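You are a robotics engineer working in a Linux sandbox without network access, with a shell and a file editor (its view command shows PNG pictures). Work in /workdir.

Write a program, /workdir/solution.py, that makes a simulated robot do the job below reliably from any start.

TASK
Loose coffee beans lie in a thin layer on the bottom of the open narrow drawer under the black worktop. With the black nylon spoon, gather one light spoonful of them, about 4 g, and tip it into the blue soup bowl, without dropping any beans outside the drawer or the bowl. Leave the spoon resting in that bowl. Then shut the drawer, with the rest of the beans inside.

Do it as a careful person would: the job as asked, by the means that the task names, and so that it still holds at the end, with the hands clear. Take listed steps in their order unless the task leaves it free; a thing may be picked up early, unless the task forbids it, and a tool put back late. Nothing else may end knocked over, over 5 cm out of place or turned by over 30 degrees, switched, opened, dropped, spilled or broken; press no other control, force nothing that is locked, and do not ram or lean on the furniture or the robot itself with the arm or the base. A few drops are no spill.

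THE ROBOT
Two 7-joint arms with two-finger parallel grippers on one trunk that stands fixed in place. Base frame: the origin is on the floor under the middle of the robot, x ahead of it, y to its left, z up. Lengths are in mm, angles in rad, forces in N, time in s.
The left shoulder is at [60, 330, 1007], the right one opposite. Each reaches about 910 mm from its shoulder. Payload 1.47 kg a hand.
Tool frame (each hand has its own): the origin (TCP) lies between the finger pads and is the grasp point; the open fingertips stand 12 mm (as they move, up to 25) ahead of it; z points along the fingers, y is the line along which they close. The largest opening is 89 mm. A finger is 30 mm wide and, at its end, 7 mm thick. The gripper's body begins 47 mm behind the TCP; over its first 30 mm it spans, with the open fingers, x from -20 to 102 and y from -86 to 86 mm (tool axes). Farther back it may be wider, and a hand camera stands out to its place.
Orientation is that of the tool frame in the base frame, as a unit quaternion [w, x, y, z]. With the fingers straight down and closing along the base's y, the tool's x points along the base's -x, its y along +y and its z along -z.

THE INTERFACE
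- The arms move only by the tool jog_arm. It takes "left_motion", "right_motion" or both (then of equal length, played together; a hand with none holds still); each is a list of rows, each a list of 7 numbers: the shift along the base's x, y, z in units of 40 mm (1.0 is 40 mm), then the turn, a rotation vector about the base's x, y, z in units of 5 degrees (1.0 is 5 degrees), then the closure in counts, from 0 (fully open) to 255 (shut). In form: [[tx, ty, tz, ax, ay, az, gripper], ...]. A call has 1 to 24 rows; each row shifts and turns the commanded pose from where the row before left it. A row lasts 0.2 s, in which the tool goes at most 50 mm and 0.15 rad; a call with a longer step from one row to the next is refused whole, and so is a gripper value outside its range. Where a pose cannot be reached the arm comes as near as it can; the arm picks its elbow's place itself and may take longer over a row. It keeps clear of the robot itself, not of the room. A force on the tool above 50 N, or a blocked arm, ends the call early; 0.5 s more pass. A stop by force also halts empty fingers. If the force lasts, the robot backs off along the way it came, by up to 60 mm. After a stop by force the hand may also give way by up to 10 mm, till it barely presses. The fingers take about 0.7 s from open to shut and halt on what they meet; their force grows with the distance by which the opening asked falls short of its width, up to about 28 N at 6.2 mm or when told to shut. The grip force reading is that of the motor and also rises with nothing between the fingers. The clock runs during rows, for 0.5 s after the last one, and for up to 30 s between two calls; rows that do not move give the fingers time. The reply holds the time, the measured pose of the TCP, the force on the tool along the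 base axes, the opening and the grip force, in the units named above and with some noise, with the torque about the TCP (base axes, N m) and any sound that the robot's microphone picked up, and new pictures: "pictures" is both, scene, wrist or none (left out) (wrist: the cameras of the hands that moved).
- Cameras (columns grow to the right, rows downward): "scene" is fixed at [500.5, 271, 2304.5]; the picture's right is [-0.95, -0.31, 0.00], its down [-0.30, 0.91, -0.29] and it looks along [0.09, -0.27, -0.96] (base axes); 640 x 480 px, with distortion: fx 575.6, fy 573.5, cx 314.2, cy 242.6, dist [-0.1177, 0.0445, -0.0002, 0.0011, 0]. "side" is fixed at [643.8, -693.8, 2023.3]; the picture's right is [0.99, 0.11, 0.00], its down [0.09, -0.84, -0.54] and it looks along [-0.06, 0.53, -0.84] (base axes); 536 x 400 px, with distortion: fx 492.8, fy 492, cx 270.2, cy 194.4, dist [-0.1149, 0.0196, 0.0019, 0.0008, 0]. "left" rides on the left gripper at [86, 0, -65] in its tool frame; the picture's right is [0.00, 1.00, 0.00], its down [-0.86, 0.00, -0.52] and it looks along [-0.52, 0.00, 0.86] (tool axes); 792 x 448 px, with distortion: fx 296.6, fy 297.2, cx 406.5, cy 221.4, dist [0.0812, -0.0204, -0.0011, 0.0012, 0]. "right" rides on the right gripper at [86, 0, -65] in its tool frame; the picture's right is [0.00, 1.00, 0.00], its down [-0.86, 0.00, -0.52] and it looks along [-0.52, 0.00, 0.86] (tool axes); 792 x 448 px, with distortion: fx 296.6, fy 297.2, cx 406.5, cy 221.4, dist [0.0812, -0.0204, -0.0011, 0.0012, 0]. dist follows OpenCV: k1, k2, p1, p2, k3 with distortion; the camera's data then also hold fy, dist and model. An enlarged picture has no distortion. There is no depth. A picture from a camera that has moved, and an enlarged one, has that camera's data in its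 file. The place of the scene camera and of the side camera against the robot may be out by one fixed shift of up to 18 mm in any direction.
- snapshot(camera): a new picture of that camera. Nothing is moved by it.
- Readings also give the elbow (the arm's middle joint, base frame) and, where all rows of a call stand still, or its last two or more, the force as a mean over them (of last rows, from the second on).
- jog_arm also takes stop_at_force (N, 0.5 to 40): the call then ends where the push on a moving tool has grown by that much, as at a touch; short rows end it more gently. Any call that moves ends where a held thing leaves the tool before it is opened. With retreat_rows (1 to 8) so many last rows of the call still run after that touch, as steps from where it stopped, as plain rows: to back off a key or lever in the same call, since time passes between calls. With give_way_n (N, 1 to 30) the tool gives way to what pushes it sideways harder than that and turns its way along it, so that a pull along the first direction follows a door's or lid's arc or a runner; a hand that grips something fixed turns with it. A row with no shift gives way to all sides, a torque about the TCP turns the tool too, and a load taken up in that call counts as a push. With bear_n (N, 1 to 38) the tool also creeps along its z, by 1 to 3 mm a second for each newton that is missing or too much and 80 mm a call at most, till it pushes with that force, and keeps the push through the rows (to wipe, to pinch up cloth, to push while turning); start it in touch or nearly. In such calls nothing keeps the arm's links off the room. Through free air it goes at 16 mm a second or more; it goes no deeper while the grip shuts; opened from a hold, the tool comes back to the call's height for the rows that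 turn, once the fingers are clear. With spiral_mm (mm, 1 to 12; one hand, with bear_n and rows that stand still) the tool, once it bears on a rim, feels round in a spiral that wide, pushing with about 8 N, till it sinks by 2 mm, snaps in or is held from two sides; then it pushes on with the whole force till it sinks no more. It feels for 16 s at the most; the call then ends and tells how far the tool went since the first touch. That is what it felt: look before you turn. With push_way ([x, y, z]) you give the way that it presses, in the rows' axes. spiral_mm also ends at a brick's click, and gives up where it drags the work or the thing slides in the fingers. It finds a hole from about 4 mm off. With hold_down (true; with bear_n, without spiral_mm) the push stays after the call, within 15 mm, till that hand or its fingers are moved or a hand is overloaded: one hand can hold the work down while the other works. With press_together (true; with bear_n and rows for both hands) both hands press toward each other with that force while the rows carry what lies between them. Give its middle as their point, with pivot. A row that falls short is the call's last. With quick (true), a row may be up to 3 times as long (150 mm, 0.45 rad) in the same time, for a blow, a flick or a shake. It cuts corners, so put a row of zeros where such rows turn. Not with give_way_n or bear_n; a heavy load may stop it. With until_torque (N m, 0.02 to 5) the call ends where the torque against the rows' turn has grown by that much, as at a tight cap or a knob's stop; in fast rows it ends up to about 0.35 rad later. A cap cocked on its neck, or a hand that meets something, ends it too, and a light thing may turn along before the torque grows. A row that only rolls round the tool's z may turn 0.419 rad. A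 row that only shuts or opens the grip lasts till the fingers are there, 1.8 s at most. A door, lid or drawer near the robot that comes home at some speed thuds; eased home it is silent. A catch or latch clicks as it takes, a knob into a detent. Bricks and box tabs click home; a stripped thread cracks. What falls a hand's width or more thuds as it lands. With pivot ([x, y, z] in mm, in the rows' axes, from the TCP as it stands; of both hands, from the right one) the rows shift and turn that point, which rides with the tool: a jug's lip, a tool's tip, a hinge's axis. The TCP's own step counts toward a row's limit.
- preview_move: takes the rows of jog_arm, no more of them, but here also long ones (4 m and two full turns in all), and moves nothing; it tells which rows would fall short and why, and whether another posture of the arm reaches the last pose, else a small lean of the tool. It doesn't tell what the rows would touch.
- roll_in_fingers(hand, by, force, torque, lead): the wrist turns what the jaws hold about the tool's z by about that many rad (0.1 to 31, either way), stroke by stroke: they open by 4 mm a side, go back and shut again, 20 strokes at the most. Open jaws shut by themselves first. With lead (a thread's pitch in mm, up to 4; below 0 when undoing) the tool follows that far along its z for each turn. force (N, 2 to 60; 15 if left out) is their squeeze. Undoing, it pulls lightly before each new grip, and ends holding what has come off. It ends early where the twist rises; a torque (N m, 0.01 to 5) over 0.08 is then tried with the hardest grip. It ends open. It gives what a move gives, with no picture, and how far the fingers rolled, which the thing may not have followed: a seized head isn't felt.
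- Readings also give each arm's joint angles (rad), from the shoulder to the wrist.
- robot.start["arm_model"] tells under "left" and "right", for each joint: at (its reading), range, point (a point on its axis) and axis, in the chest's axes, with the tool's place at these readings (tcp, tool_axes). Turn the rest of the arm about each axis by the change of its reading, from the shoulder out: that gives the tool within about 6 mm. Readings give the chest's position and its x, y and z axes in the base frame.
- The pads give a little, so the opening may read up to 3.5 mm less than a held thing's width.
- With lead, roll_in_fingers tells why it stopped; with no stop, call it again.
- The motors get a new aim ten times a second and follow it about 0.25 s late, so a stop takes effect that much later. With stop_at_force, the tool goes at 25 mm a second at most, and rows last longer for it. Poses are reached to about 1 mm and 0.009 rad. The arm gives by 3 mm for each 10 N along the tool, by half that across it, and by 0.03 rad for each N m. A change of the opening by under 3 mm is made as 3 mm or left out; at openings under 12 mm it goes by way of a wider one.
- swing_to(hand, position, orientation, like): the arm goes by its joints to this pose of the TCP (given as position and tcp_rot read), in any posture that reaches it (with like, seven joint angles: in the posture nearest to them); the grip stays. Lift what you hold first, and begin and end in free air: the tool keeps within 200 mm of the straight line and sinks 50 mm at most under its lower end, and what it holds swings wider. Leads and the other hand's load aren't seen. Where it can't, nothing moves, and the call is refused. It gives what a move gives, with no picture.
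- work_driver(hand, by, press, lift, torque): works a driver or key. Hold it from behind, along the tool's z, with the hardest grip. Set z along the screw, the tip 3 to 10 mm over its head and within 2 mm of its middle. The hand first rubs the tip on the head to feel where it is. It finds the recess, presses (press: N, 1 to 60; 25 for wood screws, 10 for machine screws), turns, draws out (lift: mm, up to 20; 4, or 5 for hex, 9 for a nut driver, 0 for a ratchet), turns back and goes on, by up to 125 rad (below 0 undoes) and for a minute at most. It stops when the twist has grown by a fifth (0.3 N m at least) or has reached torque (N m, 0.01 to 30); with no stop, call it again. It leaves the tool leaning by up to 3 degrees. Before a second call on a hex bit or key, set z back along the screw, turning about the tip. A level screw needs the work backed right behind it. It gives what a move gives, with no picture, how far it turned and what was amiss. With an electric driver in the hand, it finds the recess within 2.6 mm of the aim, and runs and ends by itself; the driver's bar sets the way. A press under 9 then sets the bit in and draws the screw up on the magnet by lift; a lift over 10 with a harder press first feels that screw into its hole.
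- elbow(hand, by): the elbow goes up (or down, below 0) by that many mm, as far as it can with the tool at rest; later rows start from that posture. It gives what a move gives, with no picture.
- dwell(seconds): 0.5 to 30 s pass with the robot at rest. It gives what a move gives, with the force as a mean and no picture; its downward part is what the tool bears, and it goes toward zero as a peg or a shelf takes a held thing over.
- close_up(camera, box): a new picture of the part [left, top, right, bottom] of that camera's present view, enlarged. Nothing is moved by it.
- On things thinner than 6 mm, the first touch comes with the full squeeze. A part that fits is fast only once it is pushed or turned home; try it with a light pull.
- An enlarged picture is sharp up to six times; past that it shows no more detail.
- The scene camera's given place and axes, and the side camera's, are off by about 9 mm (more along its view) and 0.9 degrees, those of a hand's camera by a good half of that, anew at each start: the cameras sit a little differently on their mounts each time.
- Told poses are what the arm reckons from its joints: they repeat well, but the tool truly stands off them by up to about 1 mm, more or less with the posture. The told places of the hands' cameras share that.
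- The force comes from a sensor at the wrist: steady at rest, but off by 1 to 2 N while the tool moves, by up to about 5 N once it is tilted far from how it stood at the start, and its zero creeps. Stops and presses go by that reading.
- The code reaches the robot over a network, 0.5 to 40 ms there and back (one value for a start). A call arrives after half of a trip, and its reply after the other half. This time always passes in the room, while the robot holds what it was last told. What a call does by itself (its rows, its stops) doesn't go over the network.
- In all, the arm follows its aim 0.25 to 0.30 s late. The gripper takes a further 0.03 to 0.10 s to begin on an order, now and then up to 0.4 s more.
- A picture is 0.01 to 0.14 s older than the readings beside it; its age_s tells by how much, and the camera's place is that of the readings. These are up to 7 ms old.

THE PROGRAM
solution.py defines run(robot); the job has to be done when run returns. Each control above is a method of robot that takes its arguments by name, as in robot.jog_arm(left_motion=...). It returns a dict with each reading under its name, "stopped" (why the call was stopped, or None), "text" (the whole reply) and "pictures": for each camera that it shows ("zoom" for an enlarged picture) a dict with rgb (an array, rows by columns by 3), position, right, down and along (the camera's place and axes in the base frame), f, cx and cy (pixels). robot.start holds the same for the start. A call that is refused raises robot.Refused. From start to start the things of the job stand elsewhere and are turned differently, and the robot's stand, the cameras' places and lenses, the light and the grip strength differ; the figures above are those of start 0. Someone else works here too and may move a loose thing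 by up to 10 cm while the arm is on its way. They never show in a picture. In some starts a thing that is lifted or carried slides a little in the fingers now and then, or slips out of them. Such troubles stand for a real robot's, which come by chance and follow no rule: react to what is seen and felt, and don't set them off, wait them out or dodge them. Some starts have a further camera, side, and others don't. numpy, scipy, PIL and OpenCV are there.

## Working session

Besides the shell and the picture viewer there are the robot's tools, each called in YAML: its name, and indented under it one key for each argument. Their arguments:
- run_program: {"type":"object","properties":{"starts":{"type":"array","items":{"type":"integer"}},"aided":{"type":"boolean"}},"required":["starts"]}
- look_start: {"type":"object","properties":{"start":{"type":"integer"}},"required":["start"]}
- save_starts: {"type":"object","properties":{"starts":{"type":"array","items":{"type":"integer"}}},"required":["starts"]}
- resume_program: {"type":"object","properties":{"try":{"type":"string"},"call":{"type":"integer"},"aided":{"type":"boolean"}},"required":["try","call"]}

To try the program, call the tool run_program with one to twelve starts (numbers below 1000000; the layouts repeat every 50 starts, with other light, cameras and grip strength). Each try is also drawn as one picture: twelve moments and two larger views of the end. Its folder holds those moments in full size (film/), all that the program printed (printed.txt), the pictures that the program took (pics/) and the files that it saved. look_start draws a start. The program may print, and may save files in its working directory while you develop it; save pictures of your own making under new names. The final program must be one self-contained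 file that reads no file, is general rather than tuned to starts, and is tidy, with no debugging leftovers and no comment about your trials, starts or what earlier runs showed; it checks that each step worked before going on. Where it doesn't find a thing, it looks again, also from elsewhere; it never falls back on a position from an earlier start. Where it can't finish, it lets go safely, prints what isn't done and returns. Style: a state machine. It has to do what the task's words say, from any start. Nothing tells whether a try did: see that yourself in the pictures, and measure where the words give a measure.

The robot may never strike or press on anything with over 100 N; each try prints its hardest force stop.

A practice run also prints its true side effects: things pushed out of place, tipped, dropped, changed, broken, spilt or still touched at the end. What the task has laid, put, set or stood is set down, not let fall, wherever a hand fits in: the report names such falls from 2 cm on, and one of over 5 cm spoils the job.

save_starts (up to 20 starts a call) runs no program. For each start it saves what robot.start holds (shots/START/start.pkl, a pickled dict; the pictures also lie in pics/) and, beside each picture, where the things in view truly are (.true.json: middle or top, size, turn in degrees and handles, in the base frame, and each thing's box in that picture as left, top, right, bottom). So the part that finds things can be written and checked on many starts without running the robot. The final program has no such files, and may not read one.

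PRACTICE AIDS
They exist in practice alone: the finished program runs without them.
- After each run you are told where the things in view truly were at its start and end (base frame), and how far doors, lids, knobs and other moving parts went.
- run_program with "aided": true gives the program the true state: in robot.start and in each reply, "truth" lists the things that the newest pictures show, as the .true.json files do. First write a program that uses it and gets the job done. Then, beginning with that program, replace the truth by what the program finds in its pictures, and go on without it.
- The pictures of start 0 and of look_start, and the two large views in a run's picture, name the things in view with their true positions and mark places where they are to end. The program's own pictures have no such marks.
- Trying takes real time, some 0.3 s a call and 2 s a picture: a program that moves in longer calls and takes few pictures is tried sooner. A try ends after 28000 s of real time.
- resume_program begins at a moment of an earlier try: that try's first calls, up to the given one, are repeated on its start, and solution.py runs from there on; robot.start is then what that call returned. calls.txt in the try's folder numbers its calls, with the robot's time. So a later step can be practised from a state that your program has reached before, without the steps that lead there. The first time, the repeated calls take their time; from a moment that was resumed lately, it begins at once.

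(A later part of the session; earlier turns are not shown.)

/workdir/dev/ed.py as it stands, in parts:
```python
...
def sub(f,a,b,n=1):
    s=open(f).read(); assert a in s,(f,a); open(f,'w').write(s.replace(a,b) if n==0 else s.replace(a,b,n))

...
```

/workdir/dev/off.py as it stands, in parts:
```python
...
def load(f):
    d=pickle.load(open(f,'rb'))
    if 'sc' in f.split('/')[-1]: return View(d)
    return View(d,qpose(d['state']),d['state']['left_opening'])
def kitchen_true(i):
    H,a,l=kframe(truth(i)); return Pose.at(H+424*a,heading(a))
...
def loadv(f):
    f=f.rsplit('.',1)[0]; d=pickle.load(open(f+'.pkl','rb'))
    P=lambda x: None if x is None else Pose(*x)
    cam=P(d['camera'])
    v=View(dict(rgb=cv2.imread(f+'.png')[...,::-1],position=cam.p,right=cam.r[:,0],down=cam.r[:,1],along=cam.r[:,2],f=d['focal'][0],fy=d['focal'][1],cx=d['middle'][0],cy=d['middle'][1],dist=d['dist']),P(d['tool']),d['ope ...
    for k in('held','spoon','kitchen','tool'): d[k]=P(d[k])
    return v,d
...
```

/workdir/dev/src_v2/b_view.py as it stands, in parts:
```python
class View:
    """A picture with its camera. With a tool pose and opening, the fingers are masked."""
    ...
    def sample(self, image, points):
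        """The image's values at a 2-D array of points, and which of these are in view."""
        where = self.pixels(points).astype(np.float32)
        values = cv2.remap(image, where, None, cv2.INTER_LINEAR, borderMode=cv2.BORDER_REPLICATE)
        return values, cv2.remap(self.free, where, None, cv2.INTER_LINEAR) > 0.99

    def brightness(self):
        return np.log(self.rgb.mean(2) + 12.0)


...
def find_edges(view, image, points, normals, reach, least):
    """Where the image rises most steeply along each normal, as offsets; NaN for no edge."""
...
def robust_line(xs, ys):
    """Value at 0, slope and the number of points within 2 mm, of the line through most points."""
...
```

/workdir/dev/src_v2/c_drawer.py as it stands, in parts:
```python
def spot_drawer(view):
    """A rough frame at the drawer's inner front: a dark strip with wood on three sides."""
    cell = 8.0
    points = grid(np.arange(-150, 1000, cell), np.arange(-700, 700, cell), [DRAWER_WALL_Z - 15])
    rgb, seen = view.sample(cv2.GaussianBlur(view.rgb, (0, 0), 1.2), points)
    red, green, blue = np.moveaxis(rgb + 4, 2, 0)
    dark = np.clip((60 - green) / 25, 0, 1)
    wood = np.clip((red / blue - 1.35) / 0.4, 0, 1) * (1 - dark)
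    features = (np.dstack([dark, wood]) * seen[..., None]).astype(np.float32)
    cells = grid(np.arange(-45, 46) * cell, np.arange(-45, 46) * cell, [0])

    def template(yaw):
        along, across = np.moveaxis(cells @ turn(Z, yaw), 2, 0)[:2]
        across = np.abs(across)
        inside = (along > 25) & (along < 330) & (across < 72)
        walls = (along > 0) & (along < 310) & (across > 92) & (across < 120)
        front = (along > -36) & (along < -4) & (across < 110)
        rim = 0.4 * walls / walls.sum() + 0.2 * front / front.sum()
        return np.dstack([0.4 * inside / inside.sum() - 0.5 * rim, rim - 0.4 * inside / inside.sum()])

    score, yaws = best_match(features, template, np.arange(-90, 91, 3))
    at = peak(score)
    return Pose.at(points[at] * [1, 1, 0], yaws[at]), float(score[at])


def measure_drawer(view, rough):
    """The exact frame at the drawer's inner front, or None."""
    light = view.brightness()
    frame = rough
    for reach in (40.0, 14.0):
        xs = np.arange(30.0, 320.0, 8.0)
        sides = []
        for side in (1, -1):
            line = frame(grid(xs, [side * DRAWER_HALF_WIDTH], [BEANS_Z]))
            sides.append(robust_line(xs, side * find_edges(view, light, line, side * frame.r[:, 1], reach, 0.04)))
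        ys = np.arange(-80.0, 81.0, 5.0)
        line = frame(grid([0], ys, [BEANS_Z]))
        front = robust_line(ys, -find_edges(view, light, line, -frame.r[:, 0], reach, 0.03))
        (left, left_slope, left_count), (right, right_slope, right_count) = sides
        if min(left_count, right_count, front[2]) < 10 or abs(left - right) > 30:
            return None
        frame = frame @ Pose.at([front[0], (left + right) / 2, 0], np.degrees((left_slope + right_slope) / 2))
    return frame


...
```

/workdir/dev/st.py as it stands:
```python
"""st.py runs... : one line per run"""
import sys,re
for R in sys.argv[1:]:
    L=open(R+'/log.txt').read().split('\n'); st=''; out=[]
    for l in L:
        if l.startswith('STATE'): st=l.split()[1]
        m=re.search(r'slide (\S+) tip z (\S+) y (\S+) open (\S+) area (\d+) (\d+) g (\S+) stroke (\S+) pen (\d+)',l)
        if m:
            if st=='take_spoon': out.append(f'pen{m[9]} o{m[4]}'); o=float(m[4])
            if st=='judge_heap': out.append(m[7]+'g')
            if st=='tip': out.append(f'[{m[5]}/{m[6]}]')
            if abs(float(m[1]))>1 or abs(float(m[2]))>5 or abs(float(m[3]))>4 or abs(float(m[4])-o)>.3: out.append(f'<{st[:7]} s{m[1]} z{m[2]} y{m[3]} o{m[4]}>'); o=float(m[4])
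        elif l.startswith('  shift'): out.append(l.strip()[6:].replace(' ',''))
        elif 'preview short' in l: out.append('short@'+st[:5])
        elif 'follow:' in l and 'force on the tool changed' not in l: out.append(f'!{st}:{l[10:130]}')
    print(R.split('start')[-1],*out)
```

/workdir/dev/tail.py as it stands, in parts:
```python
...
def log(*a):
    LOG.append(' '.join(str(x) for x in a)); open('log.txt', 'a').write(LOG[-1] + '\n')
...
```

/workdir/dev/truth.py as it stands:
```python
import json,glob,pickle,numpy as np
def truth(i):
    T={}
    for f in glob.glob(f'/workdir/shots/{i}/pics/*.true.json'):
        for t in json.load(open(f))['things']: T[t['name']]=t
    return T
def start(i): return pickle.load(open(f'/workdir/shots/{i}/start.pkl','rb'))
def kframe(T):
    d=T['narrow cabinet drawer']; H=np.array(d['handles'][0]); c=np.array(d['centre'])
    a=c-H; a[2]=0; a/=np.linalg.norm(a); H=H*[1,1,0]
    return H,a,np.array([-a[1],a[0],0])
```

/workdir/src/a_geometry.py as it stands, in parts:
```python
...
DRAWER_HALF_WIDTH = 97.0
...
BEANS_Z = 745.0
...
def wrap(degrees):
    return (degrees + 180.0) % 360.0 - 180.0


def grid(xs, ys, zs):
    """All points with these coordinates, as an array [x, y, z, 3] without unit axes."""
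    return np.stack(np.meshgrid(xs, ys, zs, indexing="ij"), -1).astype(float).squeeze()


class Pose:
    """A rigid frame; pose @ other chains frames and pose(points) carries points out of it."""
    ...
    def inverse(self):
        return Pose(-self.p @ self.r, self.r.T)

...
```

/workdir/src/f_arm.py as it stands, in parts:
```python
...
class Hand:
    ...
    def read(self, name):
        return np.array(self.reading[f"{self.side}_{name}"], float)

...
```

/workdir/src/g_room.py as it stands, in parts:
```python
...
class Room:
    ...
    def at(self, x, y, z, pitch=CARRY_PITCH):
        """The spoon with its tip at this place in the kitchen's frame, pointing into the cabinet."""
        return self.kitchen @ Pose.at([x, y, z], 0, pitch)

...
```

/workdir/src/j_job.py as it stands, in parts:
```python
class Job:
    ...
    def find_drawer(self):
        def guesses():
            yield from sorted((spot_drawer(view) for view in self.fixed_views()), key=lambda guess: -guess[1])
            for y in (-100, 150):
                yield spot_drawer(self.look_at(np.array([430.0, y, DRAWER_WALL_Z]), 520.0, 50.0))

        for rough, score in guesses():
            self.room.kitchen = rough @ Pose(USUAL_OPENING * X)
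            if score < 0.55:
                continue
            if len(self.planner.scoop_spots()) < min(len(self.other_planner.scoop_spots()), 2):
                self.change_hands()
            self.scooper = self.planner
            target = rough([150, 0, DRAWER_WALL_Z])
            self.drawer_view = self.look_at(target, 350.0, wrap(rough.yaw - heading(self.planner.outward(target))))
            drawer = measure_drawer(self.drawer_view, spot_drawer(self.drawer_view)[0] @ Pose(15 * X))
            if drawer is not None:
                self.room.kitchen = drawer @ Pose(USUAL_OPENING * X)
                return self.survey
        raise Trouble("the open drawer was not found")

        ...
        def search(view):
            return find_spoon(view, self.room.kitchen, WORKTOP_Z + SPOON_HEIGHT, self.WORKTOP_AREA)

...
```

View /tmp/m.png

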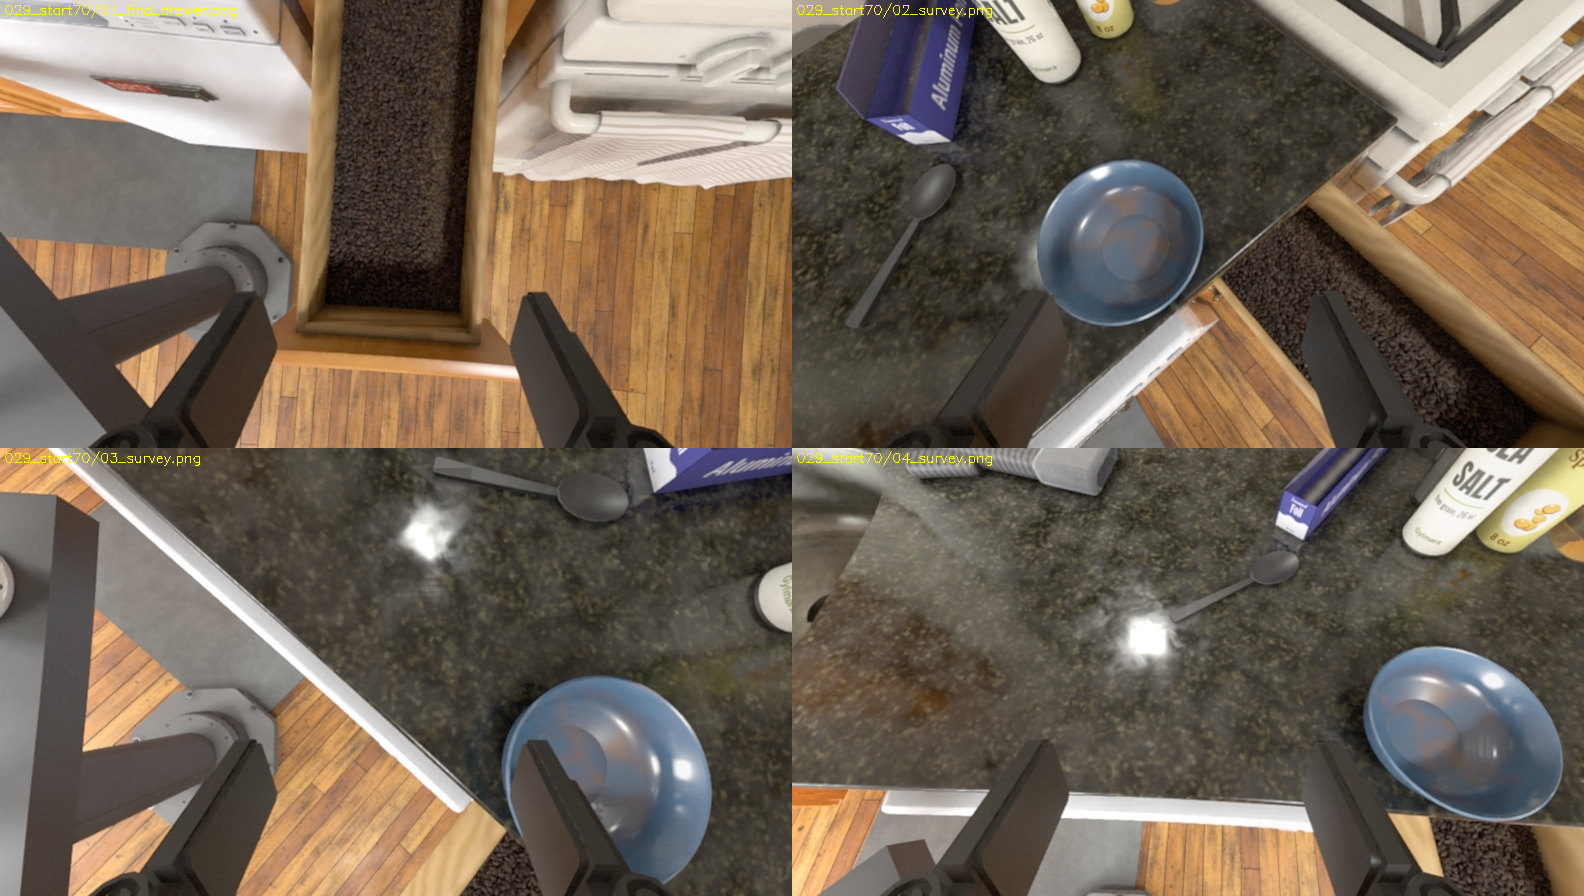

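```bash
cd /workdir && cat > /tmp/t.py <<'E'
exec(open('dev/off.py').read())
v,d=loadv('runs/029_start70/01_find_drawer.pkl')
K=kitchen_true(20)
r,s=spot_drawer(v); print('spot',K.inverse()(r.p),r.yaw-K.yaw,s)
xs=np.arange(-320,-480,-4.)
val,seen=v.sample(v.rgb,K(grid(xs,np.arange(-70,71,5.),[BEANS_Z])))
for x,c in zip(xs,val.mean(1)): print(x,c,round(float(np.log(c.mean()+12)),2))
E
python3 /tmp/t.py
```

```text
spot [-421.58  -11.41    0.  ] 3.947932633701015 0.8886857032775879
-320.0 [9.86 4.74 2.79] 2.88
-324.0 [9.77 5.21 3.05] 2.89
-328.0 [8.95 4.85 2.62] 2.86
-332.0 [8.49 4.36 2.62] 2.84
-336.0 [7.65 3.82 2.36] 2.81
-340.0 [7.49 3.78 2.2 ] 2.8
-344.0 [8.86 4.74 2.86] 2.86
-348.0 [7.42 3.76 2.22] 2.8
-352.0 [7.64 4.02 2.55] 2.82
-356.0 [7.78 4.05 2.56] 2.82
-360.0 [7.39 4.   2.63] 2.81
-364.0 [5.59 3.1  1.9 ] 2.74
-368.0 [5.46 2.98 1.95] 2.74
-372.0 [10.79  4.7   1.09] 2.86
-376.0 [27.71 14.34  3.64] 3.3
-380.0 [41.7  23.39  6.88] 3.58
-384.0 [55.27 33.83 12.7 ] 3.83
-388.0 [59.59 36.99 14.58] 3.89
-392.0 [57.59 33.49 11.29] 3.83
-396.0 [57.94 34.25 11.82] 3.84
-400.0 [69.25 44.78 19.82] 4.04
-404.0 [75.5  50.34 24.34] 4.13
-408.0 [68.84 45.84 23.02] 4.06
-412.0 [51.86 33.67 16.28] 3.83
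-416.0 [36.76 19.05  4.94] 3.47
-420.0 [50.82 24.08  3.92] 3.64
-424.0 [66.6  33.05  6.01] 3.85
-428.0 [74.85 37.66  6.96] 3.95
-432.0 [76.39 38.53  7.11] 3.96
-436.0 [77.56 39.3   7.33] 3.98
-440.0 [86.11 42.64  7.75] 4.05
-444.0 [181.87 118.34  64.68] 4.9
-448.0 [196.97 127.56  66.66] 4.96
-452.0 [200.44 129.18  66.96] 4.97
-456.0 [202.58 129.09  64.28] 4.97
-460.0 [210.42 133.11  63.65] 5.0
-464.0 [176.82 111.29  57.28] 4.85
-468.0 [150.83  95.27  56.57] 4.73
-472.0 [151.76  95.17  55.77] 4.73
-476.0 [149.87  93.77  54.5 ] 4.71
```

```bash
cd /workdir && cat > /tmp/t.py <<'E'
exec(open('dev/off.py').read())
import re,copy
def md(view, rough, image, first=50.0):
    frame = rough
    light=view.brightness()
    for reach in (first, 14.0):
        xs = np.arange(30.0, 320.0, 8.0)
        sides = []
        for side in (1, -1):
            line = frame(grid(xs, [side * DRAWER_HALF_WIDTH], [BEANS_Z]))
            sides.append(robust_line(xs, side * find_edges(view, image, line, side * frame.r[:, 1], reach, 0.03)))
        ys = np.arange(-80.0, 81.0, 5.0)
        line = frame(grid([0], ys, [BEANS_Z]))
        front = robust_line(ys, -find_edges(view, image, line, -frame.r[:, 0], reach, 0.03))
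        (left, left_slope, left_count), (right, right_slope, right_count) = sides
        if min(left_count, right_count, front[2]) < 10 or abs(left - right) > 30:
            return None
        frame = frame @ Pose.at([front[0], (left + right) / 2, 0], np.degrees((left_slope + right_slope) / 2))
    return frame
def warm(v,top):
    rgb=cv2.GaussianBlur(v.rgb,(0,0),1.0)
    return np.log(np.clip(rgb[...,0]-rgb[...,2],0,top)+15)
def red(v,top):
    rgb=cv2.GaussianBlur(v.rgb,(0,0),1.0)
    return np.log(np.clip(rgb[...,0],0,top)+20)
res={}
fs=sorted(glob.glob('runs/02[2-9]*/01_find_drawer.pkl'))
for f in fs:
    n=int(re.search(r'start(\d+)',f)[1]); K=kitchen_true(n%50)
    v0,d=loadv(f)
    for gname,g in (('1',1),('.65',.65),('1.4',1.4),('cold',[.88,1,1.15]),('warm',[1.12,1,.85])):
        v=copy.copy(v0); v.rgb=np.clip(v0.rgb*np.float32(g),0,255).astype(np.float32)
        r,s=spot_drawer(v)
        out={'rough':r,'old':measure_drawer(v,r@Pose(15*X)),'w45':md(v,r@Pose(25*X),warm(v,45)),'w60':md(v,r@Pose(25*X),warm(v,60)),'r90':md(v,r@Pose(25*X),red(v,90))}
        for k,p in out.items():
            res.setdefault((k,gname),[]).append([*K.inverse()(p.p)[:2],wrap(p.yaw-K.yaw)] if p else [np.nan]*3)
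for k in sorted(res):
    a=np.array(res[k]); print(k,len(a),'nan',int(np.isnan(a[:,0]).sum()),'med',np.nanmedian(a,0),'min',np.nanmin(a,0),'max',np.nanmax(a,0),'sd',np.nanstd(a,0))
E
time python3 /tmp/t.py
```

```text
('old', '.65') 45 nan 1 med [-370.9     1.33   -0.03] min [-441.31   -7.25   -0.48] max [-359.53    8.3     0.9 ] sd [16.65  4.2   0.3 ]
('old', '1') 45 nan 0 med [-369.94    1.65   -0.05] min [-441.31   -7.28   -0.44] max [-359.5     8.31    0.9 ] sd [14.55  4.19  0.3 ]
('old', '1.4') 45 nan 0 med [-369.44    1.61   -0.05] min [-377.86   -7.26   -0.44] max [-359.46    8.16    0.91] sd [3.94 4.19 0.3 ]
('old', 'cold') 45 nan 0 med [-369.93    1.63   -0.01] min [-441.32   -7.39   -0.43] max [-359.5     8.31    0.91] sd [14.55  4.2   0.3 ]
('old', 'warm') 45 nan 0 med [-369.91    1.66   -0.04] min [-433.14   -7.28   -0.44] max [-359.5    8.3    0.9] sd [10.17  4.19  0.29]
('r90', '.65') 45 nan 1 med [-369.84    1.31   -0.  ] min [-440.54   -7.67   -0.5 ] max [-359.58    8.31    0.91] sd [11.34  4.29  0.3 ]
('r90', '1') 45 nan 0 med [-369.46    1.76   -0.06] min [-378.06   -8.05   -0.47] max [-359.47    8.22    0.88] sd [3.97 4.26 0.3 ]
('r90', '1.4') 45 nan 0 med [-369.4     1.49   -0.07] min [-377.91   -8.34   -0.51] max [-359.33    8.13    0.88] sd [3.97 4.26 0.3 ]
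('r90', 'cold') 45 nan 0 med [-369.51    1.81   -0.02] min [-378.04   -7.94   -0.47] max [-359.51    8.27    0.91] sd [3.97 4.27 0.3 ]
('r90', 'warm') 45 nan 0 med [-369.41    1.81   -0.07] min [-378.03   -8.13   -0.51] max [-359.44    8.28    0.88] sd [3.97 4.28 0.3 ]
('rough', '.65') 45 nan 0 med [-399.82   -5.55    0.71] min [-427.03  -22.31   -4.26] max [-268.99   13.11    4.22] sd [21.43  7.93  2.06]
('rough', '1') 45 nan 0 med [-396.37   -4.18    0.45] min [-421.58  -14.39   -5.4 ] max [-374.75   21.98    4.22] sd [7.76 7.34 2.29]
('rough', '1.4') 45 nan 0 med [-389.09   -2.66    0.26] min [-398.56  -12.48   -4.76] max [-348.99   14.95    4.22] sd [13.6   6.38  1.87]
('rough', 'cold') 45 nan 0 med [-394.89   -4.29    0.26] min [-421.58  -19.83   -5.4 ] max [-374.75   24.29    4.22] sd [7.98 9.93 2.68]
('rough', 'warm') 45 nan 0 med [-396.37   -2.21   -0.34] min [-410.27  -14.35   -5.4 ] max [-374.23   21.98    6.95] sd [6.61 6.85 2.03]
('w45', '.65') 45 nan 1 med [-369.89    1.36   -0.09] min [-378.15   -7.89   -0.5 ] max [-359.58    8.42    0.85] sd [4.01 4.3  0.3 ]
('w45', '1') 45 nan 0 med [-369.51    1.65   -0.1 ] min [-377.88   -8.06   -0.51] max [-359.4     8.35    0.81] sd [3.95 4.29 0.29]
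('w45', '1.4') 45 nan 0 med [-369.29    1.35   -0.08] min [-377.73   -8.35   -0.51] max [-359.24    8.09    0.87] sd [3.95 4.28 0.29]
('w45', 'cold') 45 nan 0 med [-369.61    1.5    -0.12] min [-377.99   -8.45   -0.51] max [-359.42    8.32    0.82] sd [3.96 4.29 0.3 ]
('w45', 'warm') 45 nan 0 med [-369.44    1.41   -0.09] min [-377.85   -8.31   -0.5 ] max [-359.35    8.09    0.86] sd [3.95 4.26 0.3 ]
('w60', '.65') 45 nan 1 med [-369.89    1.36   -0.09] min [-378.15   -7.89   -0.5 ] max [-359.58    8.42    0.86] sd [4.01 4.3  0.3 ]
('w60', '1') 45 nan 0 med [-369.5     1.75   -0.09] min [-377.88   -7.9    -0.49] max [-359.41    8.33    0.86] sd [3.96 4.28 0.3 ]
('w60', '1.4') 45 nan 0 med [-369.34    1.64   -0.1 ] min [-377.74   -8.06   -0.5 ] max [-359.22    8.28    0.84] sd [3.95 4.28 0.3 ]
('w60', 'cold') 45 nan 0 med [-369.61    1.5    -0.12] min [-377.99   -8.45   -0.51] max [-359.42    8.32    0.82] sd [3.96 4.28 0.3 ]
('w60', 'warm') 45 nan 0 med [-369.41    1.72   -0.11] min [-377.86   -8.03   -0.51] max [-359.33    8.33    0.85] sd [3.96 4.27 0.3 ]
real	0m49.740s
user	0m49.865s
sys	0m0.036s
```

```bash
cd /workdir && cat dev/ed.py && python3 - <<'E'
exec(open('dev/ed.py').read())
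C='src/c_drawer.py'
sub(C,'''    """The exact frame at the drawer's inner front, or None."""
    light = view.brightness()
    frame = rough
    for reach in (40.0, 14.0):''','''    """The exact frame at the drawer's inner front, from where the beans meet the wood, or None."""
    red, _, blue = cv2.split(cv2.GaussianBlur(view.rgb, (0, 0), 1.0))
    wood = np.log(np.clip(red - blue, 0, 45) + 15)      # alike in light and shade
    frame = rough
    for reach in (50.0, 14.0):''')
sub(C,'side * find_edges(view, light, line','side * find_edges(view, wood, line')
sub(C,'-find_edges(view, light, line, -frame','-find_edges(view, wood, line, -frame')
sub(C,'side * frame.r[:, 1], reach, 0.04)','side * frame.r[:, 1], reach, 0.03)')
sub(J,'Pose(15 * X))','Pose(25 * X))')
E
cat > /tmp/t.py <<'E'
exec(open('dev/off.py').read())
import re,copy,inspect
src=open('src/c_drawer.py').read().split('def measure_drawer')[0]
exec(src.replace('spot_drawer','spot2').replace('np.clip((60 - green) / 25, 0, 1)','np.clip((60 - np.maximum(green, 1.2 * (red - blue))) / 25, 0, 1)'))
exec(src.replace('spot_drawer','spot3').replace('np.clip((60 - green) / 25, 0, 1)','np.clip((60 - np.maximum(green, 1.5 * (red - blue))) / 25, 0, 1)'))
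def fv(f):
    d=json.load(open(f[:-4]+'.json')); d['rgb']=cv2.imread(f)[...,::-1]; return View(d)
res={}
for kind,fs in (('hand',sorted(glob.glob('runs/02[2-9]*/01_find_drawer.pkl'))),('scene',sorted(glob.glob('runs/02[2-9]*/pics/00[1-4]_scene.png'))),('side',sorted(glob.glob('runs/02[2-9]*/pics/00[1-4]_side.png')))):
  for f in fs:
    n=int(re.search(r'start(\d+)',f)[1]); K=kitchen_true(n%50)
    v0=loadv(f)[0] if kind=='hand' else fv(f)
    for gname,g in (('1',1),('.65',.65),('1.4',1.4),('warm',[1.3,1.15,.95])):
        v=copy.copy(v0); v.rgb=np.clip(v0.rgb*np.float32(g),0,255).astype(np.float32)
        for k,fn in (('old',spot_drawer),('s2',spot2),('s3',spot3)):
            p,s=fn(v)
            res.setdefault((kind,k,gname),[]).append([*K.inverse()(p.p)[:2],wrap(p.yaw-K.yaw),s])
np.set_printoptions(precision=1)
for k in sorted(res):
    a=np.array(res[k]); good=(abs(a[:,0]+385)<45)&(abs(a[:,1])<45)&(abs(a[:,2])<10)
    print(k,len(a),'bad',(~good).sum(),'bad&accepted',((~good)&(a[:,3]>.55)).sum(),'good<.55',(good&(a[:,3]<.55)).sum(),'med',np.median(a[good],0),'sd',np.std(a[good],0))
E
time python3 /tmp/t.py
```

```text
import re
def sub(f,a,b,n=1):
    s=open(f).read(); assert a in s,(f,a); open(f,'w').write(s.replace(a,b) if n==0 else s.replace(a,b,n))

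def cut(f,a,b,new):
    s=open(f).read(); i=s.index(a); j=s.index(b,i) if b else len(s); open(f,'w').write(s[:i]+new+s[j:])
J='src/j_job.py'; G='src/g_room.py'; F='src/f_arm.py'; A='src/a_geometry.py'; TH='src/e_things.py'
('hand', 'old', '.65') 45 bad 1 bad&accepted 1 good<.55 0 med [-399.9   -5.6    0.8    0.8] sd [9.4 8.  2.1 0. ]
('hand', 'old', '1') 45 bad 0 bad&accepted 0 good<.55 0 med [-396.4   -4.2    0.4    0.9] sd [7.8 7.3 2.3 0. ]
('hand', 'old', '1.4') 45 bad 0 bad&accepted 0 good<.55 0 med [-389.1   -2.7    0.3    0.9] sd [13.6  6.4  1.9  0.1]
('hand', 'old', 'warm') 45 bad 0 bad&accepted 0 good<.55 0 med [-394.9   -1.8   -0.9    0.9] sd [8.8 6.9 2.  0. ]
('hand', 's2', '.65') 45 bad 0 bad&accepted 0 good<.55 0 med [-392.2   -4.3    0.7    0.8] sd [7.9 6.3 1.7 0. ]
('hand', 's2', '1') 45 bad 0 bad&accepted 0 good<.55 0 med [-383.6   -1.3    0.7    0.9] sd [10.5  6.   2.   0. ]
('hand', 's2', '1.4') 45 bad 0 bad&accepted 0 good<.55 0 med [-372.1   -1.     0.9    0.9] sd [9.2 6.7 2.1 0. ]
('hand', 's2', 'warm') 45 bad 0 bad&accepted 0 good<.55 0 med [-367.4   -0.    -0.7    1. ] sd [8.5 7.3 1.9 0. ]
('hand', 's3', '.65') 45 bad 0 bad&accepted 0 good<.55 0 med [-389.6   -3.2    0.7    0.9] sd [5.6 6.  1.6 0. ]
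('hand', 's3', '1') 45 bad 0 bad&accepted 0 good<.55 0 med [-374.7   -2.8    0.9    0.9] sd [12.   7.   1.9  0. ]
('hand', 's3', '1.4') 45 bad 0 bad&accepted 0 good<.55 0 med [-366.9   -3.6    1.5    0.9] sd [10.   7.9  2.3  0. ]
('hand', 's3', 'warm') 45 bad 0 bad&accepted 0 good<.55 0 med [-366.8   -0.8   -0.5    1. ] sd [9.  7.3 1.8 0.1]
('scene', 'old', '.65') 42 bad 1 bad&accepted 0 good<.55 0 med [-391.2  -10.9    1.8    0.9] sd [16.7 16.8  2.7  0. ]
('scene', 'old', '1') 42 bad 1 bad&accepted 0 good<.55 0 med [-382.8   -0.2    1.2    0.9] sd [16.9 13.7  1.9  0. ]
('scene', 'old', '1.4') 42 bad 1 bad&accepted 0 good<.55 1 med [-375.5    0.7    0.7    0.8] sd [19.1 14.7  1.4  0.1]
('scene', 'old', 'warm') 42 bad 1 bad&accepted 0 good<.55 0 med [-382.5   -0.8    1.1    1. ] sd [15.2 12.7  1.7  0.1]
('scene', 's2', '.65') 42 bad 1 bad&accepted 0 good<.55 0 med [-387.3   -1.9    1.5    0.9] sd [17.1 14.8  2.   0. ]
('scene', 's2', '1') 42 bad 1 bad&accepted 0 good<.55 0 med [-377.     0.8    0.7    1. ] sd [15.8 12.5  1.4  0. ]
('scene', 's2', '1.4') 42 bad 1 bad&accepted 1 good<.55 2 med [-374.2    3.7    0.6    0.8] sd [19.5 14.5  2.   0.1]
('scene', 's2', 'warm') 42 bad 0 bad&accepted 0 good<.55 1 med [-375.8    2.3    0.5    1. ] sd [16.8 12.7  1.6  0.1]
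('scene', 's3', '.65') 42 bad 1 bad&accepted 0 good<.55 0 med [-382.8    0.7    1.1    0.9] sd [16.6 13.4  1.6  0. ]
('scene', 's3', '1') 42 bad 0 bad&accepted 0 good<.55 1 med [-371.9    2.8    0.5    1. ] sd [15.5 13.4  1.6  0.1]
('scene', 's3', '1.4') 42 bad 1 bad&accepted 1 good<.55 1 med [-369.6    4.9    0.3    0.8] sd [17.9 14.2  1.8  0.1]
('scene', 's3', 'warm') 42 bad 0 bad&accepted 0 good<.55 1 med [-376.5    3.7    0.3    0.9] sd [17.6 13.3  1.6  0.1]
('side', 'old', '.65') 42 bad 13 bad&accepted 7 good<.55 0 med [-383.7    2.6   -1.3    0.9] sd [13.8 12.1  3.5  0.1]
('side', 'old', '1') 42 bad 13 bad&accepted 7 good<.55 0 med [-382.5   -2.1   -1.8    0.9] sd [12.1 11.3  3.2  0.1]
('side', 'old', '1.4') 42 bad 9 bad&accepted 1 good<.55 5 med [-377.8   -4.2   -1.2    0.8] sd [14.4 16.3  3.2  0.1]
('side', 'old', 'warm') 42 bad 10 bad&accepted 7 good<.55 0 med [-385.    -3.3   -1.4    0.9] sd [12.8 14.   3.7  0.1]
('side', 's2', '.65') 42 bad 14 bad&accepted 8 good<.55 0 med [-383.8   -2.9   -1.3    0.9] sd [12.5 12.7  3.4  0.1]
('side', 's2', '1') 42 bad 11 bad&accepted 5 good<.55 0 med [-380.1    0.4   -1.6    0.9] sd [11.9 13.5  3.   0.1]
('side', 's2', '1.4') 42 bad 10 bad&accepted 3 good<.55 5 med [-375.1   -3.6   -1.3    0.8] sd [13.7 14.8  2.3  0.1]
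('side', 's2', 'warm') 42 bad 10 bad&accepted 7 good<.55 0 med [-381.5   -5.3   -0.6    0.9] sd [13.3 14.3  2.5  0.1]
('side', 's3', '.65') 42 bad 13 bad&accepted 7 good<.55 0 med [-379.9   -1.3   -1.5    0.9] sd [13.   9.   3.1  0.1]
('side', 's3', '1') 42 bad 11 bad&accepted 5 good<.55 0 med [-374.9   -1.7   -1.3    0.9] sd [13.8 14.4  2.5  0.1]
('side', 's3', '1.4') 42 bad 10 bad&accepted 2 good<.55 5 med [-374.3   -3.6   -0.6    0.8] sd [13.3 14.9  2.5  0.1]
('side', 's3', 'warm') 42 bad 10 bad&accepted 6 good<.55 2 med [-384.6   -8.2    0.4    0.8] sd [14.4 15.8  2.8  0.1]
real	4m40.518s
user	4m40.449s
sys	0m0.108s
```

```bash
cd /workdir && python3 - <<'E'
exec(open('dev/ed.py').read())
C='src/c_drawer.py'
sub(C,'np.clip((60 - green) / 25, 0, 1)','np.clip((60 - np.maximum(green, 1.2 * (red - blue))) / 25, 0, 1)')
sub(J,'Pose(25 * X))','Pose(15 * X))')
E
cat > /tmp/t.py <<'E'
exec(open('dev/off.py').read())
import re,copy,inspect
def fv(f):
    d=json.load(open(f[:-4]+'.json')); d['rgb']=cv2.imread(f)[...,::-1]; return View(d)
np.set_printoptions(precision=2)
for r in sorted(glob.glob('runs/02[2-9]*')):
    n=int(re.search(r'start(\d+)',r)[1]); K=kitchen_true(n%50); o=[]
    for f in sorted(glob.glob(r+'/pics/00[1-4]_s*.png')):
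        p,s=spot_drawer(fv(f)); o.append([*K.inverse()(p.p)[:2].round(),round(wrap(p.yaw-K.yaw)),s])
    a=np.array(o)
    if len(a) and not ((abs(a[:,0]+385)<45)&(abs(a[:,1])<45)&(abs(a[:,2])<10)).all(): print(r,a.ravel())
E
time python3 /tmp/t.py; cat src/e_things.py
```

```text
runs/022_start107 [-349.     37.      0.      0.97 -301.    -18.      0.      0.73]
runs/022_start109 [-360.     -0.      0.      0.91 -773.    253.    -60.      0.13]
runs/022_start110 [-360.     -2.      1.      0.97 -261.    -35.      4.      0.69]
runs/023_start115 [-364.     23.      1.      0.96 -100.      6.    -17.      0.5 ]
runs/023_start116 [-360.    -20.      2.      0.99 -407.     58.     -7.      0.62]
runs/024_start158 [-358.     -6.      0.      0.95 -683.    675.    -39.      0.22]
runs/024_start164 [-364.     -5.      1.      0.95 -549.    551.     94.      0.43]
runs/027_start22 [-368.     -5.      2.      0.98 -474.    588.     83.      0.35]
runs/027_start25 [-633.   -427.      7.      0.32   -3.    823.     13.      0.34]
runs/027_start27 [-358.    -10.      1.      0.89 -255.      5.     -2.      0.62]
runs/029_start215 [-390.      1.      1.      0.96 -268.     14.     -5.      0.66]
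def find_bowl(view, kitchen):
    """The middle of the bowl's rim, or None."""
    cell = 4.0
    points = kitchen(grid(np.arange(-100, 500, cell), np.arange(-260, 600, cell), [BOWL_RIM_Z]))
    red, green, blue = np.moveaxis(cv2.GaussianBlur(view.rgb, (0, 0), 1.0) + 10, 2, 0)
    blueness = np.clip(np.log(blue / red), 0, 0.45) * np.clip((green / red - 1.0) / 0.08, 0, 1)
    blueness = (blueness * np.clip((blue - red) / 20, 0, 1)).astype(np.float32)
    values, seen = view.sample(blueness, points)
    radius = np.linalg.norm(grid(np.arange(-27, 28), np.arange(-27, 28), [0]), axis=2) * cell - BOWL_RADIUS
    inner, outer = (radius > -26) & (radius < -4), (radius > 6) & (radius < 26)
    score, _ = best_match(values * seen, lambda yaw: inner / inner.sum() - 0.7 * outer / outer.sum(), [0])
    if score.max() < 0.08:
        return None
    middle = points[peak(score)]
    angles = np.radians(np.arange(0, 360, 4))
    outward = np.column_stack([np.cos(angles), np.sin(angles), 0 * angles])
    for reach in (16.0, 8.0):
        offsets = -find_edges(view, blueness, middle + BOWL_RADIUS * outward, -outward, reach, 0.02)
        lower_wall_shows = outward @ (view.camera.p - middle) > BOWL_RADIUS + 0.45 * (view.camera.p[2] - BOWL_RIM_Z)
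        found = np.isfinite(offsets) & ~lower_wall_shows
        if found.sum() < 40:
            return None
        fit = least_squares(lambda v: outward[found, :2] @ v[:2] + v[2] - offsets[found], np.zeros(3), loss="cauchy")
        middle = middle + [fit.x[0], fit.x[1], 0]
    return middle if (np.abs(fit.fun) < 2.0).sum() >= 36 and abs(fit.x[2]) < 6 else None


def spoon_outline(spacing):
    """Points on the outline of the dish, which has sixteen sides, and of the handle, with their normals."""
    angles = np.linspace(-np.pi, np.pi, 17)
    corners = DISH_MIDDLE + np.column_stack([DISH_LENGTH * np.cos(angles), DISH_WIDTH * np.sin(angles), 0 * angles]) / 2
    shares, which = np.modf(np.linspace(0.1, 15.9, int(190 / spacing)))
    sides = np.diff(corners, axis=0)[which.astype(int)]
    dish = corners[which.astype(int)] + shares[:, None] * sides
    xs = -np.arange(DISH_LENGTH + 4, SPOON_LENGTH - 1, spacing)
    flanks = [np.column_stack([xs, side * handle_width(-xs) / 2, 0 * xs]) for side in (1, -1)]
    end = grid([-SPOON_LENGTH], np.arange(-6, 6.1, spacing / 2), [0])
    handle_normals = np.repeat([Y, -Y, -X], [len(xs), len(xs), len(end)], axis=0)
    return (dish, unit(np.cross(sides, Z))), (np.vstack(flanks + [end]), handle_normals)


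def handle_width(from_tip):
    return np.interp(from_tip, [DISH_LENGTH, SPOON_LENGTH], [8.0, 16.5])


def edge_field(light, seen):
    """Edges as two channels that hold twice their angle, each of strength 1 at most."""
    gx, gy = np.gradient(light)
    strength = gx * gx + gy * gy
    scale = seen / (strength + max(np.median(strength[seen]), 1e-6))
    return np.dstack([(gx * gx - gy * gy) * scale, 2 * gx * gy * scale]).astype(np.float32)


def doubled(normals):
    return np.stack([normals[..., 0] ** 2 - normals[..., 1] ** 2, 2 * normals[..., 0] * normals[..., 1]], -1)


def spot_spoon(view, kitchen, height, area):
    """The likeliest poses of a spoon that lies flat at this height, with its middle in the area."""
    cell, margin = 2.0, 54
    (near, far), (right, left) = np.array(area) + [-cell * margin, cell * margin]
    points = grid(np.arange(near, far, cell), np.arange(right, left, cell), [height])
    light, seen = view.sample(cv2.GaussianBlur(view.brightness(), (0, 0), 0.8), kitchen(points))
    if not seen.any():
        return []
    features = np.dstack([edge_field(light, seen), busyness(view, kitchen(points))])
    outline = spoon_outline(cell)

    def template(yaw):
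        kernel = np.zeros((2 * margin + 1, 2 * margin + 1, 3))
        place = Pose.at([0, 0, 0], yaw) @ Pose(X * SPOON_LENGTH / 2)
        for part, normals in outline:
            i, j = np.rint(place(part) / cell).astype(int).T[:2] + margin
            np.add.at(kernel[..., :2], (i, j), doubled(normals @ place.r.T) / (2 * len(part)))
        i, j = np.rint(place(grid(np.arange(-194, -8, cell), [0], [0])) / cell).astype(int).T[:2] + margin
        kernel[i, j, 2] = -0.5 / len(i)
        return kernel

    score, yaws = (m[margin:-margin, margin:-margin] for m in best_match(features, template, range(0, 360, 3)))
    poses = []
    for _ in range(3):
        i, j = peak(score)
        poses.append(kitchen @ Pose.at(points[i + margin, j + margin], yaws[i, j]) @ Pose(X * SPOON_LENGTH / 2))
        score[max(i - 10, 0):i + 11, max(j - 10, 0):j + 11] = -9
    return poses


def busyness(view, points):
    """From 0 where the picture is as grey and dim as the spoon to 1 where it is coloured or white."""
    rgb, seen = view.sample(cv2.GaussianBlur(view.rgb, (0, 0), 1.0), points)
    tint = np.log(rgb + 12)
    tint -= np.median(tint[seen], 0)
    return (np.clip((np.ptp(tint, axis=2) - 0.15) / 0.2, 0, 1) * seen).astype(np.float32)


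class Fit(NamedTuple):
    """A pose of the spoon and how well the picture's edges agree with it, from 0 to 1."""

    pose: Pose
    whole: float = 0.0      # for the worse of its dish and handle
    visible: float = 0.0    # for the part that is in view


def fit_spoon(view, rough, moves, steps=(1.0, 0.25)):
    """Refines the spoon's pose along three moves, each a function from an amount to a pose."""
    outline = spoon_outline(2.5)
    sizes = np.array([[len(part)] for part, _ in outline])
    distance = np.linalg.norm(rough(-X * DISH_LENGTH) - view.camera.p)
    around = view.sample(view.free, rough(grid(np.arange(-220, 21, 4), np.arange(-44, 45, 4), [0])))[1]
    if around.mean() < 0.25:
        return Fit(rough)
    near = np.zeros(view.free.shape, np.uint8)
    corners = view.pixels(rough(grid([-250, 50], [-70, 70], [0]).reshape(-1, 3)))
    cv2.fillConvexPoly(near, cv2.convexHull(corners.astype(np.int32)), 1)
    best = Fit(rough)
    for step in steps:
        blur = max(0.8, max(0.5, 0.7 * step) * view.focal[0] / distance)
        light = cv2.GaussianBlur(view.brightness(), (0, 0), blur)
        edges = np.dstack([edge_field(light, view.free * near > 0), view.free])
        options = [[move(step * k) for k in range(-5, 6)] for move in moves]
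        trials = [best.pose @ a @ b @ c for a, b, c in itertools.product(*options)]
        places = np.array([trial.p for trial in trials])[:, None]
        spins = np.array([trial.r.T for trial in trials])
        agreement, seen = np.zeros((2, 2, len(trials)))
        for k, (part, normals) in enumerate(outline):
            where = view.pixels(part @ spins + places)
            along = unit(view.pixels((part + np.cross(Z, normals)) @ spins + places) - where + 1e-9)
            values = cv2.remap(edges, where.astype(np.float32), None, cv2.INTER_LINEAR)
            agreement[k], seen[k] = (values[..., :2] * doubled(along * [1, -1])).sum((1, 2)), values[..., 2].sum(1)
        whole = (agreement / np.maximum(seen, 0.7 * sizes)).min(0)
        visible = agreement.sum(0) / np.maximum(seen.sum(0), 0.35 * sizes.sum())
        choice = visible.argmax()
        best = Fit(trials[choice], whole[choice], visible[choice])
    return best


def turned_about(point, axis, degrees):
    return Pose(point) @ Pose(r=turn(axis, degrees)) @ Pose(-point)


LYING_MOVES = (lambda k: Pose(1.5 * k * X), lambda k: Pose(1.5 * k * Y),
               lambda k: turned_about(-X * SPOON_LENGTH / 2, Z, 0.8 * k))
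HELD_MOVES = (lambda k: Pose(1.5 * k * X), lambda k: turned_about(-X * PEN_FROM_TIP, Y, 0.8 * k),
              lambda k: turned_about(-X * PEN_FROM_TIP, Z, 0.5 * k))


def fit_held_spoon(view, expected, loaded):
    """The pose of the spoon in the fingers. A slide is believed only where it is plain, and so is a
    tilt while beans hide the tip."""
    steps = (0.6, 0.2) if loaded else (1.0, 0.25)
    tilted = fit_spoon(view, expected, (lambda k: Pose(0.3 * k * Y),) + HELD_MOVES[1:], steps)
    slid = max((fit_spoon(view, expected, HELD_MOVES, steps) for steps in ((1.5, 0.4), (3.0, 1.0, 0.25))),
               key=lambda fit: fit.visible)
    if slid.visible > max(tilted.visible + 0.17, 0.5):
        return slid.pose
    return tilted.pose if tilted.visible > 0.55 and not loaded else expected


def find_spoon(view, kitchen, height, area):
    """The best fit of a lying spoon in this view."""
    fits = [fit_spoon(view, rough, LYING_MOVES) for rough in spot_spoon(view, kitchen, height, area)]
    return max(fits, key=lambda fit: fit.whole, default=Fit(kitchen))


def handle_on_rim(view, bowl):
    """Whether something black, the spoon's handle, breaks the blue ring of the bowl's upper wall."""
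    ring = bowl + np.array([np.outer(range(60, 78, 2), turn(Z, angle)[0]) for angle in range(0, 360, 2)])
    rgb, seen = view.sample(cv2.GaussianBlur(view.rgb, (0, 0), 1.0), ring)
    blue = (rgb[..., 2] - 0.8 * rgb[..., 0]).mean(1)[seen.all(1)]
    return len(blue) > len(ring) / 2 and blue.min() < 0.2 * np.median(blue)


def bean_areas(view, spoon):
    """The areas (square mm) that beans cover in the heap on the held spoon, and on its dish alone.

    Beans are redder than the dish and the worktop, and less yellow than wood."""
    cell = 0.5
    rgb = cv2.GaussianBlur(view.rgb, (0, 0), 1.0) + 6
    grey = np.median(view.sample(rgb, spoon(grid(range(-68, -48), range(-10, 11), [0])))[0], (0, 1))
    points = grid(np.arange(-70, 34, cell), np.arange(-42, 42, cell), [0])
    tint, seen = view.sample(np.log(rgb / grey), spoon(points))
    red, green, blue = np.moveaxis(tint, 2, 0)
    beans = cv2.GaussianBlur(np.clip(red - green, -0.02, 0.2) * (green - blue < 0.2) * seen, (0, 0), 1.2) > 0.075
    dish = np.linalg.norm((points - DISH_MIDDLE) / [DISH_LENGTH, DISH_WIDTH, 1], axis=2) < 0.44
    heap = (np.linalg.norm(points + 8 * X, axis=2) < 42) & (points[..., 0] > -30)
    return (beans & (dish | heap)).sum() * cell ** 2, (beans & dish).sum() * cell ** 2


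def heap_grams(area):
    return WANTED_GRAMS * (area / WANTED_AREA) ** 1.5


real	0m16.482s
user	0m16.406s
sys	0m0.224s
```

```bash
cd /workdir && python3 dev/st.py runs/027* runs/029*; cat dev/build.py; cat dev/hv.py; grep -B2 -A4 judge_heap runs/027_start26/log.txt runs/027_start27/log.txt | tail -60
```

```text
20
21 (125,15,180,0) pen138 o12.8 3.1g 2.6g 7.5g 6.5g 1.1g 4.9g [1538/555] [767/0]
22 pen138 o12.7 3.8g [1222/318] [805/0]
23 pen138 o12.7 4.8g 4.6g [1244/157] [753/0]
24 (150,55,0,-14) pen138 o12.8 5.3g 4.8g 3.9g [1128/154] [780/0]
25 pen138 o12.7 3.8g [1001/111] [854/0]
26 (125,45,180,14) pen138 o12.8 3.5g [981/148] [583/0]
27 ('rake',-97,-37) (125,45,180,14) pen138 o12.7 4.3g [1252/265] [585/0]
28 (125,25,180,0) pen138 o12.9 4.6g [1232/284] [504/0]
29 (150,0,0,0) pen138 o12.7 4.9g 4.5g [1292/269] [313/0]
205 pen138 o12.8 5.4g 5.1g 3.1g 5.1g 4.6g [1279/303] [909/0]
215 pen138 o12.7 3.4g [966/60] [444/0] short@go_to short@go_to
70
71 L(125,15,180,0) !shift_spoon:the arm fell short [] err [  49.7  -24.1 -109.9] F [ 0.1 -0.2  0.1] open 38.2 pen138 o13.0 4.5g [1322/232] [655/0] short@go_to short@go_to
"""build.py                      final
   build.py exp.py|-             dev
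   build.py exp.py|- RUN PIC STATE   dev, resuming just before picture PIC of RUN in that state"""
import sys,glob,pickle,re,base64,os
src=''.join(open(f).read() for f in sorted(glob.glob('/workdir/src/[a-z]_*.py')))
if len(sys.argv)>1:
    keys=[pickle.load(open(f'/workdir/shots/{i}/start.pkl','rb'))['left_position'] for i in range(30)]
    tail=open('/workdir/dev/tail.py').read()
    exp=open(sys.argv[1]).read() if sys.argv[1]!='-' else ''
    resume=None
    if len(sys.argv)>2:
        R,n=sys.argv[2],int(sys.argv[3])
        d=pickle.load(open(glob.glob(f'{R}/{n:02d}_*.pkl')[0],'rb')); d.pop('truth')
        st=pickle.load(open(f'/workdir/shots/{int(R.split("start")[-1])%50}/start.pkl','rb'))
        for p in st['pictures'].values(): p.pop('rgb')
        st.pop('truth',None)
        if 'call' not in d:
            pics=[int(l.split()[0]) for l in open(R+'/calls.txt') if 'snapshot' in l or 'close_up' in l]
            d['call']=pics[n-1+len(pics)-len(glob.glob(R+'/[0-9]*.pkl'))]-1
            m=[float(x) for x in re.findall(r'-?\d+\.\d*',[l for l in open(R+'/log.txt') if 'mount' in l][0])]
            from scipy.spatial.transform import Rotation
            d['mount']=(m[:3],Rotation.from_rotvec(m[3:],degrees=True).as_matrix()); d['drawer_x']=-370.
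        d['start']=st; d['state']=sys.argv[4]; resume=base64.b64encode(pickle.dumps(d)); print('resume at call',d['call'])
    src+=f'\nRESUME={resume}\nLAYOUT_KEYS={keys}\n'+tail.replace('#EXPERIMENT',exp)
    names=sorted(set(re.findall(r'(?:return|else|state =|visits =) self\.(\w+)\b(?![(.])',src))&set(re.findall(r'def (\w+)\(self',src))-{'carried'})
    src=src.replace('in STATES:',f'in {names}:')
open('/workdir/solution.py','w').write(src); compile(src,'s','exec'); print(len(src.splitlines()),'lines')
exec(src,{})
"""hv.py cols scale pkls... : whole close-ups with believed spoon outline"""
exec(open('/workdir/dev/off.py').read())
ims=[]
for f in sys.argv[3:]:
    v,d=loadv(f); im=draw(v,[v.tool@d['held'].inverse() if d['held'] else d['spoon']],0.6,float(sys.argv[2]))
    cv2.putText(im,f[-30:-4],(4,14),0,0.45,(0,255,255),1); ims.append(im)
c=int(sys.argv[1]); h=max(i.shape[0] for i in ims);w=max(i.shape[1] for i in ims)
W=np.zeros((h*((len(ims)+c-1)//c),w*c,3),np.uint8)
for k,i in enumerate(ims): W[k//c*h:k//c*h+i.shape[0],k%c*w:k%c*w+i.shape[1]]=i
cv2.imwrite('/tmp/m.png',W)
runs/027_start26/log.txt-  in hand: slide -0.0 tip z -0.0 y 0.3 open 12.8 area 0 0 g 0.0 stroke 18 pen 138.0
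runs/027_start26/log.txt-STATE scoop t=103 wall=410
runs/027_start26/log.txt:STATE judge_heap t=113 wall=469
runs/027_start26/log.txt:  pic 12_judge_heap
runs/027_start26/log.txt-  0.52
runs/027_start26/log.txt-  0.53
runs/027_start26/log.txt-  0.54
runs/027_start26/log.txt-  in hand: slide -0.0 tip z -0.0 y 0.3 open 12.8 area 1319 111 g 3.5 stroke 18 pen 138.0
--
runs/027_start27/log.txt-  in hand: slide -0.0 tip z -0.5 y -0.5 open 12.7 area 0 0 g 0.0 stroke 18 pen 138.0
runs/027_start27/log.txt-STATE scoop t=120 wall=479
runs/027_start27/log.txt:STATE judge_heap t=129 wall=534
runs/027_start27/log.txt:  pic 15_judge_heap
runs/027_start27/log.txt-  0.46
runs/027_start27/log.txt-  0.53
runs/027_start27/log.txt-  0.53
runs/027_start27/log.txt-  in hand: slide -0.0 tip z -0.5 y -0.5 open 12.7 area 1520 252 g 4.3 stroke 18 pen 138.0
```

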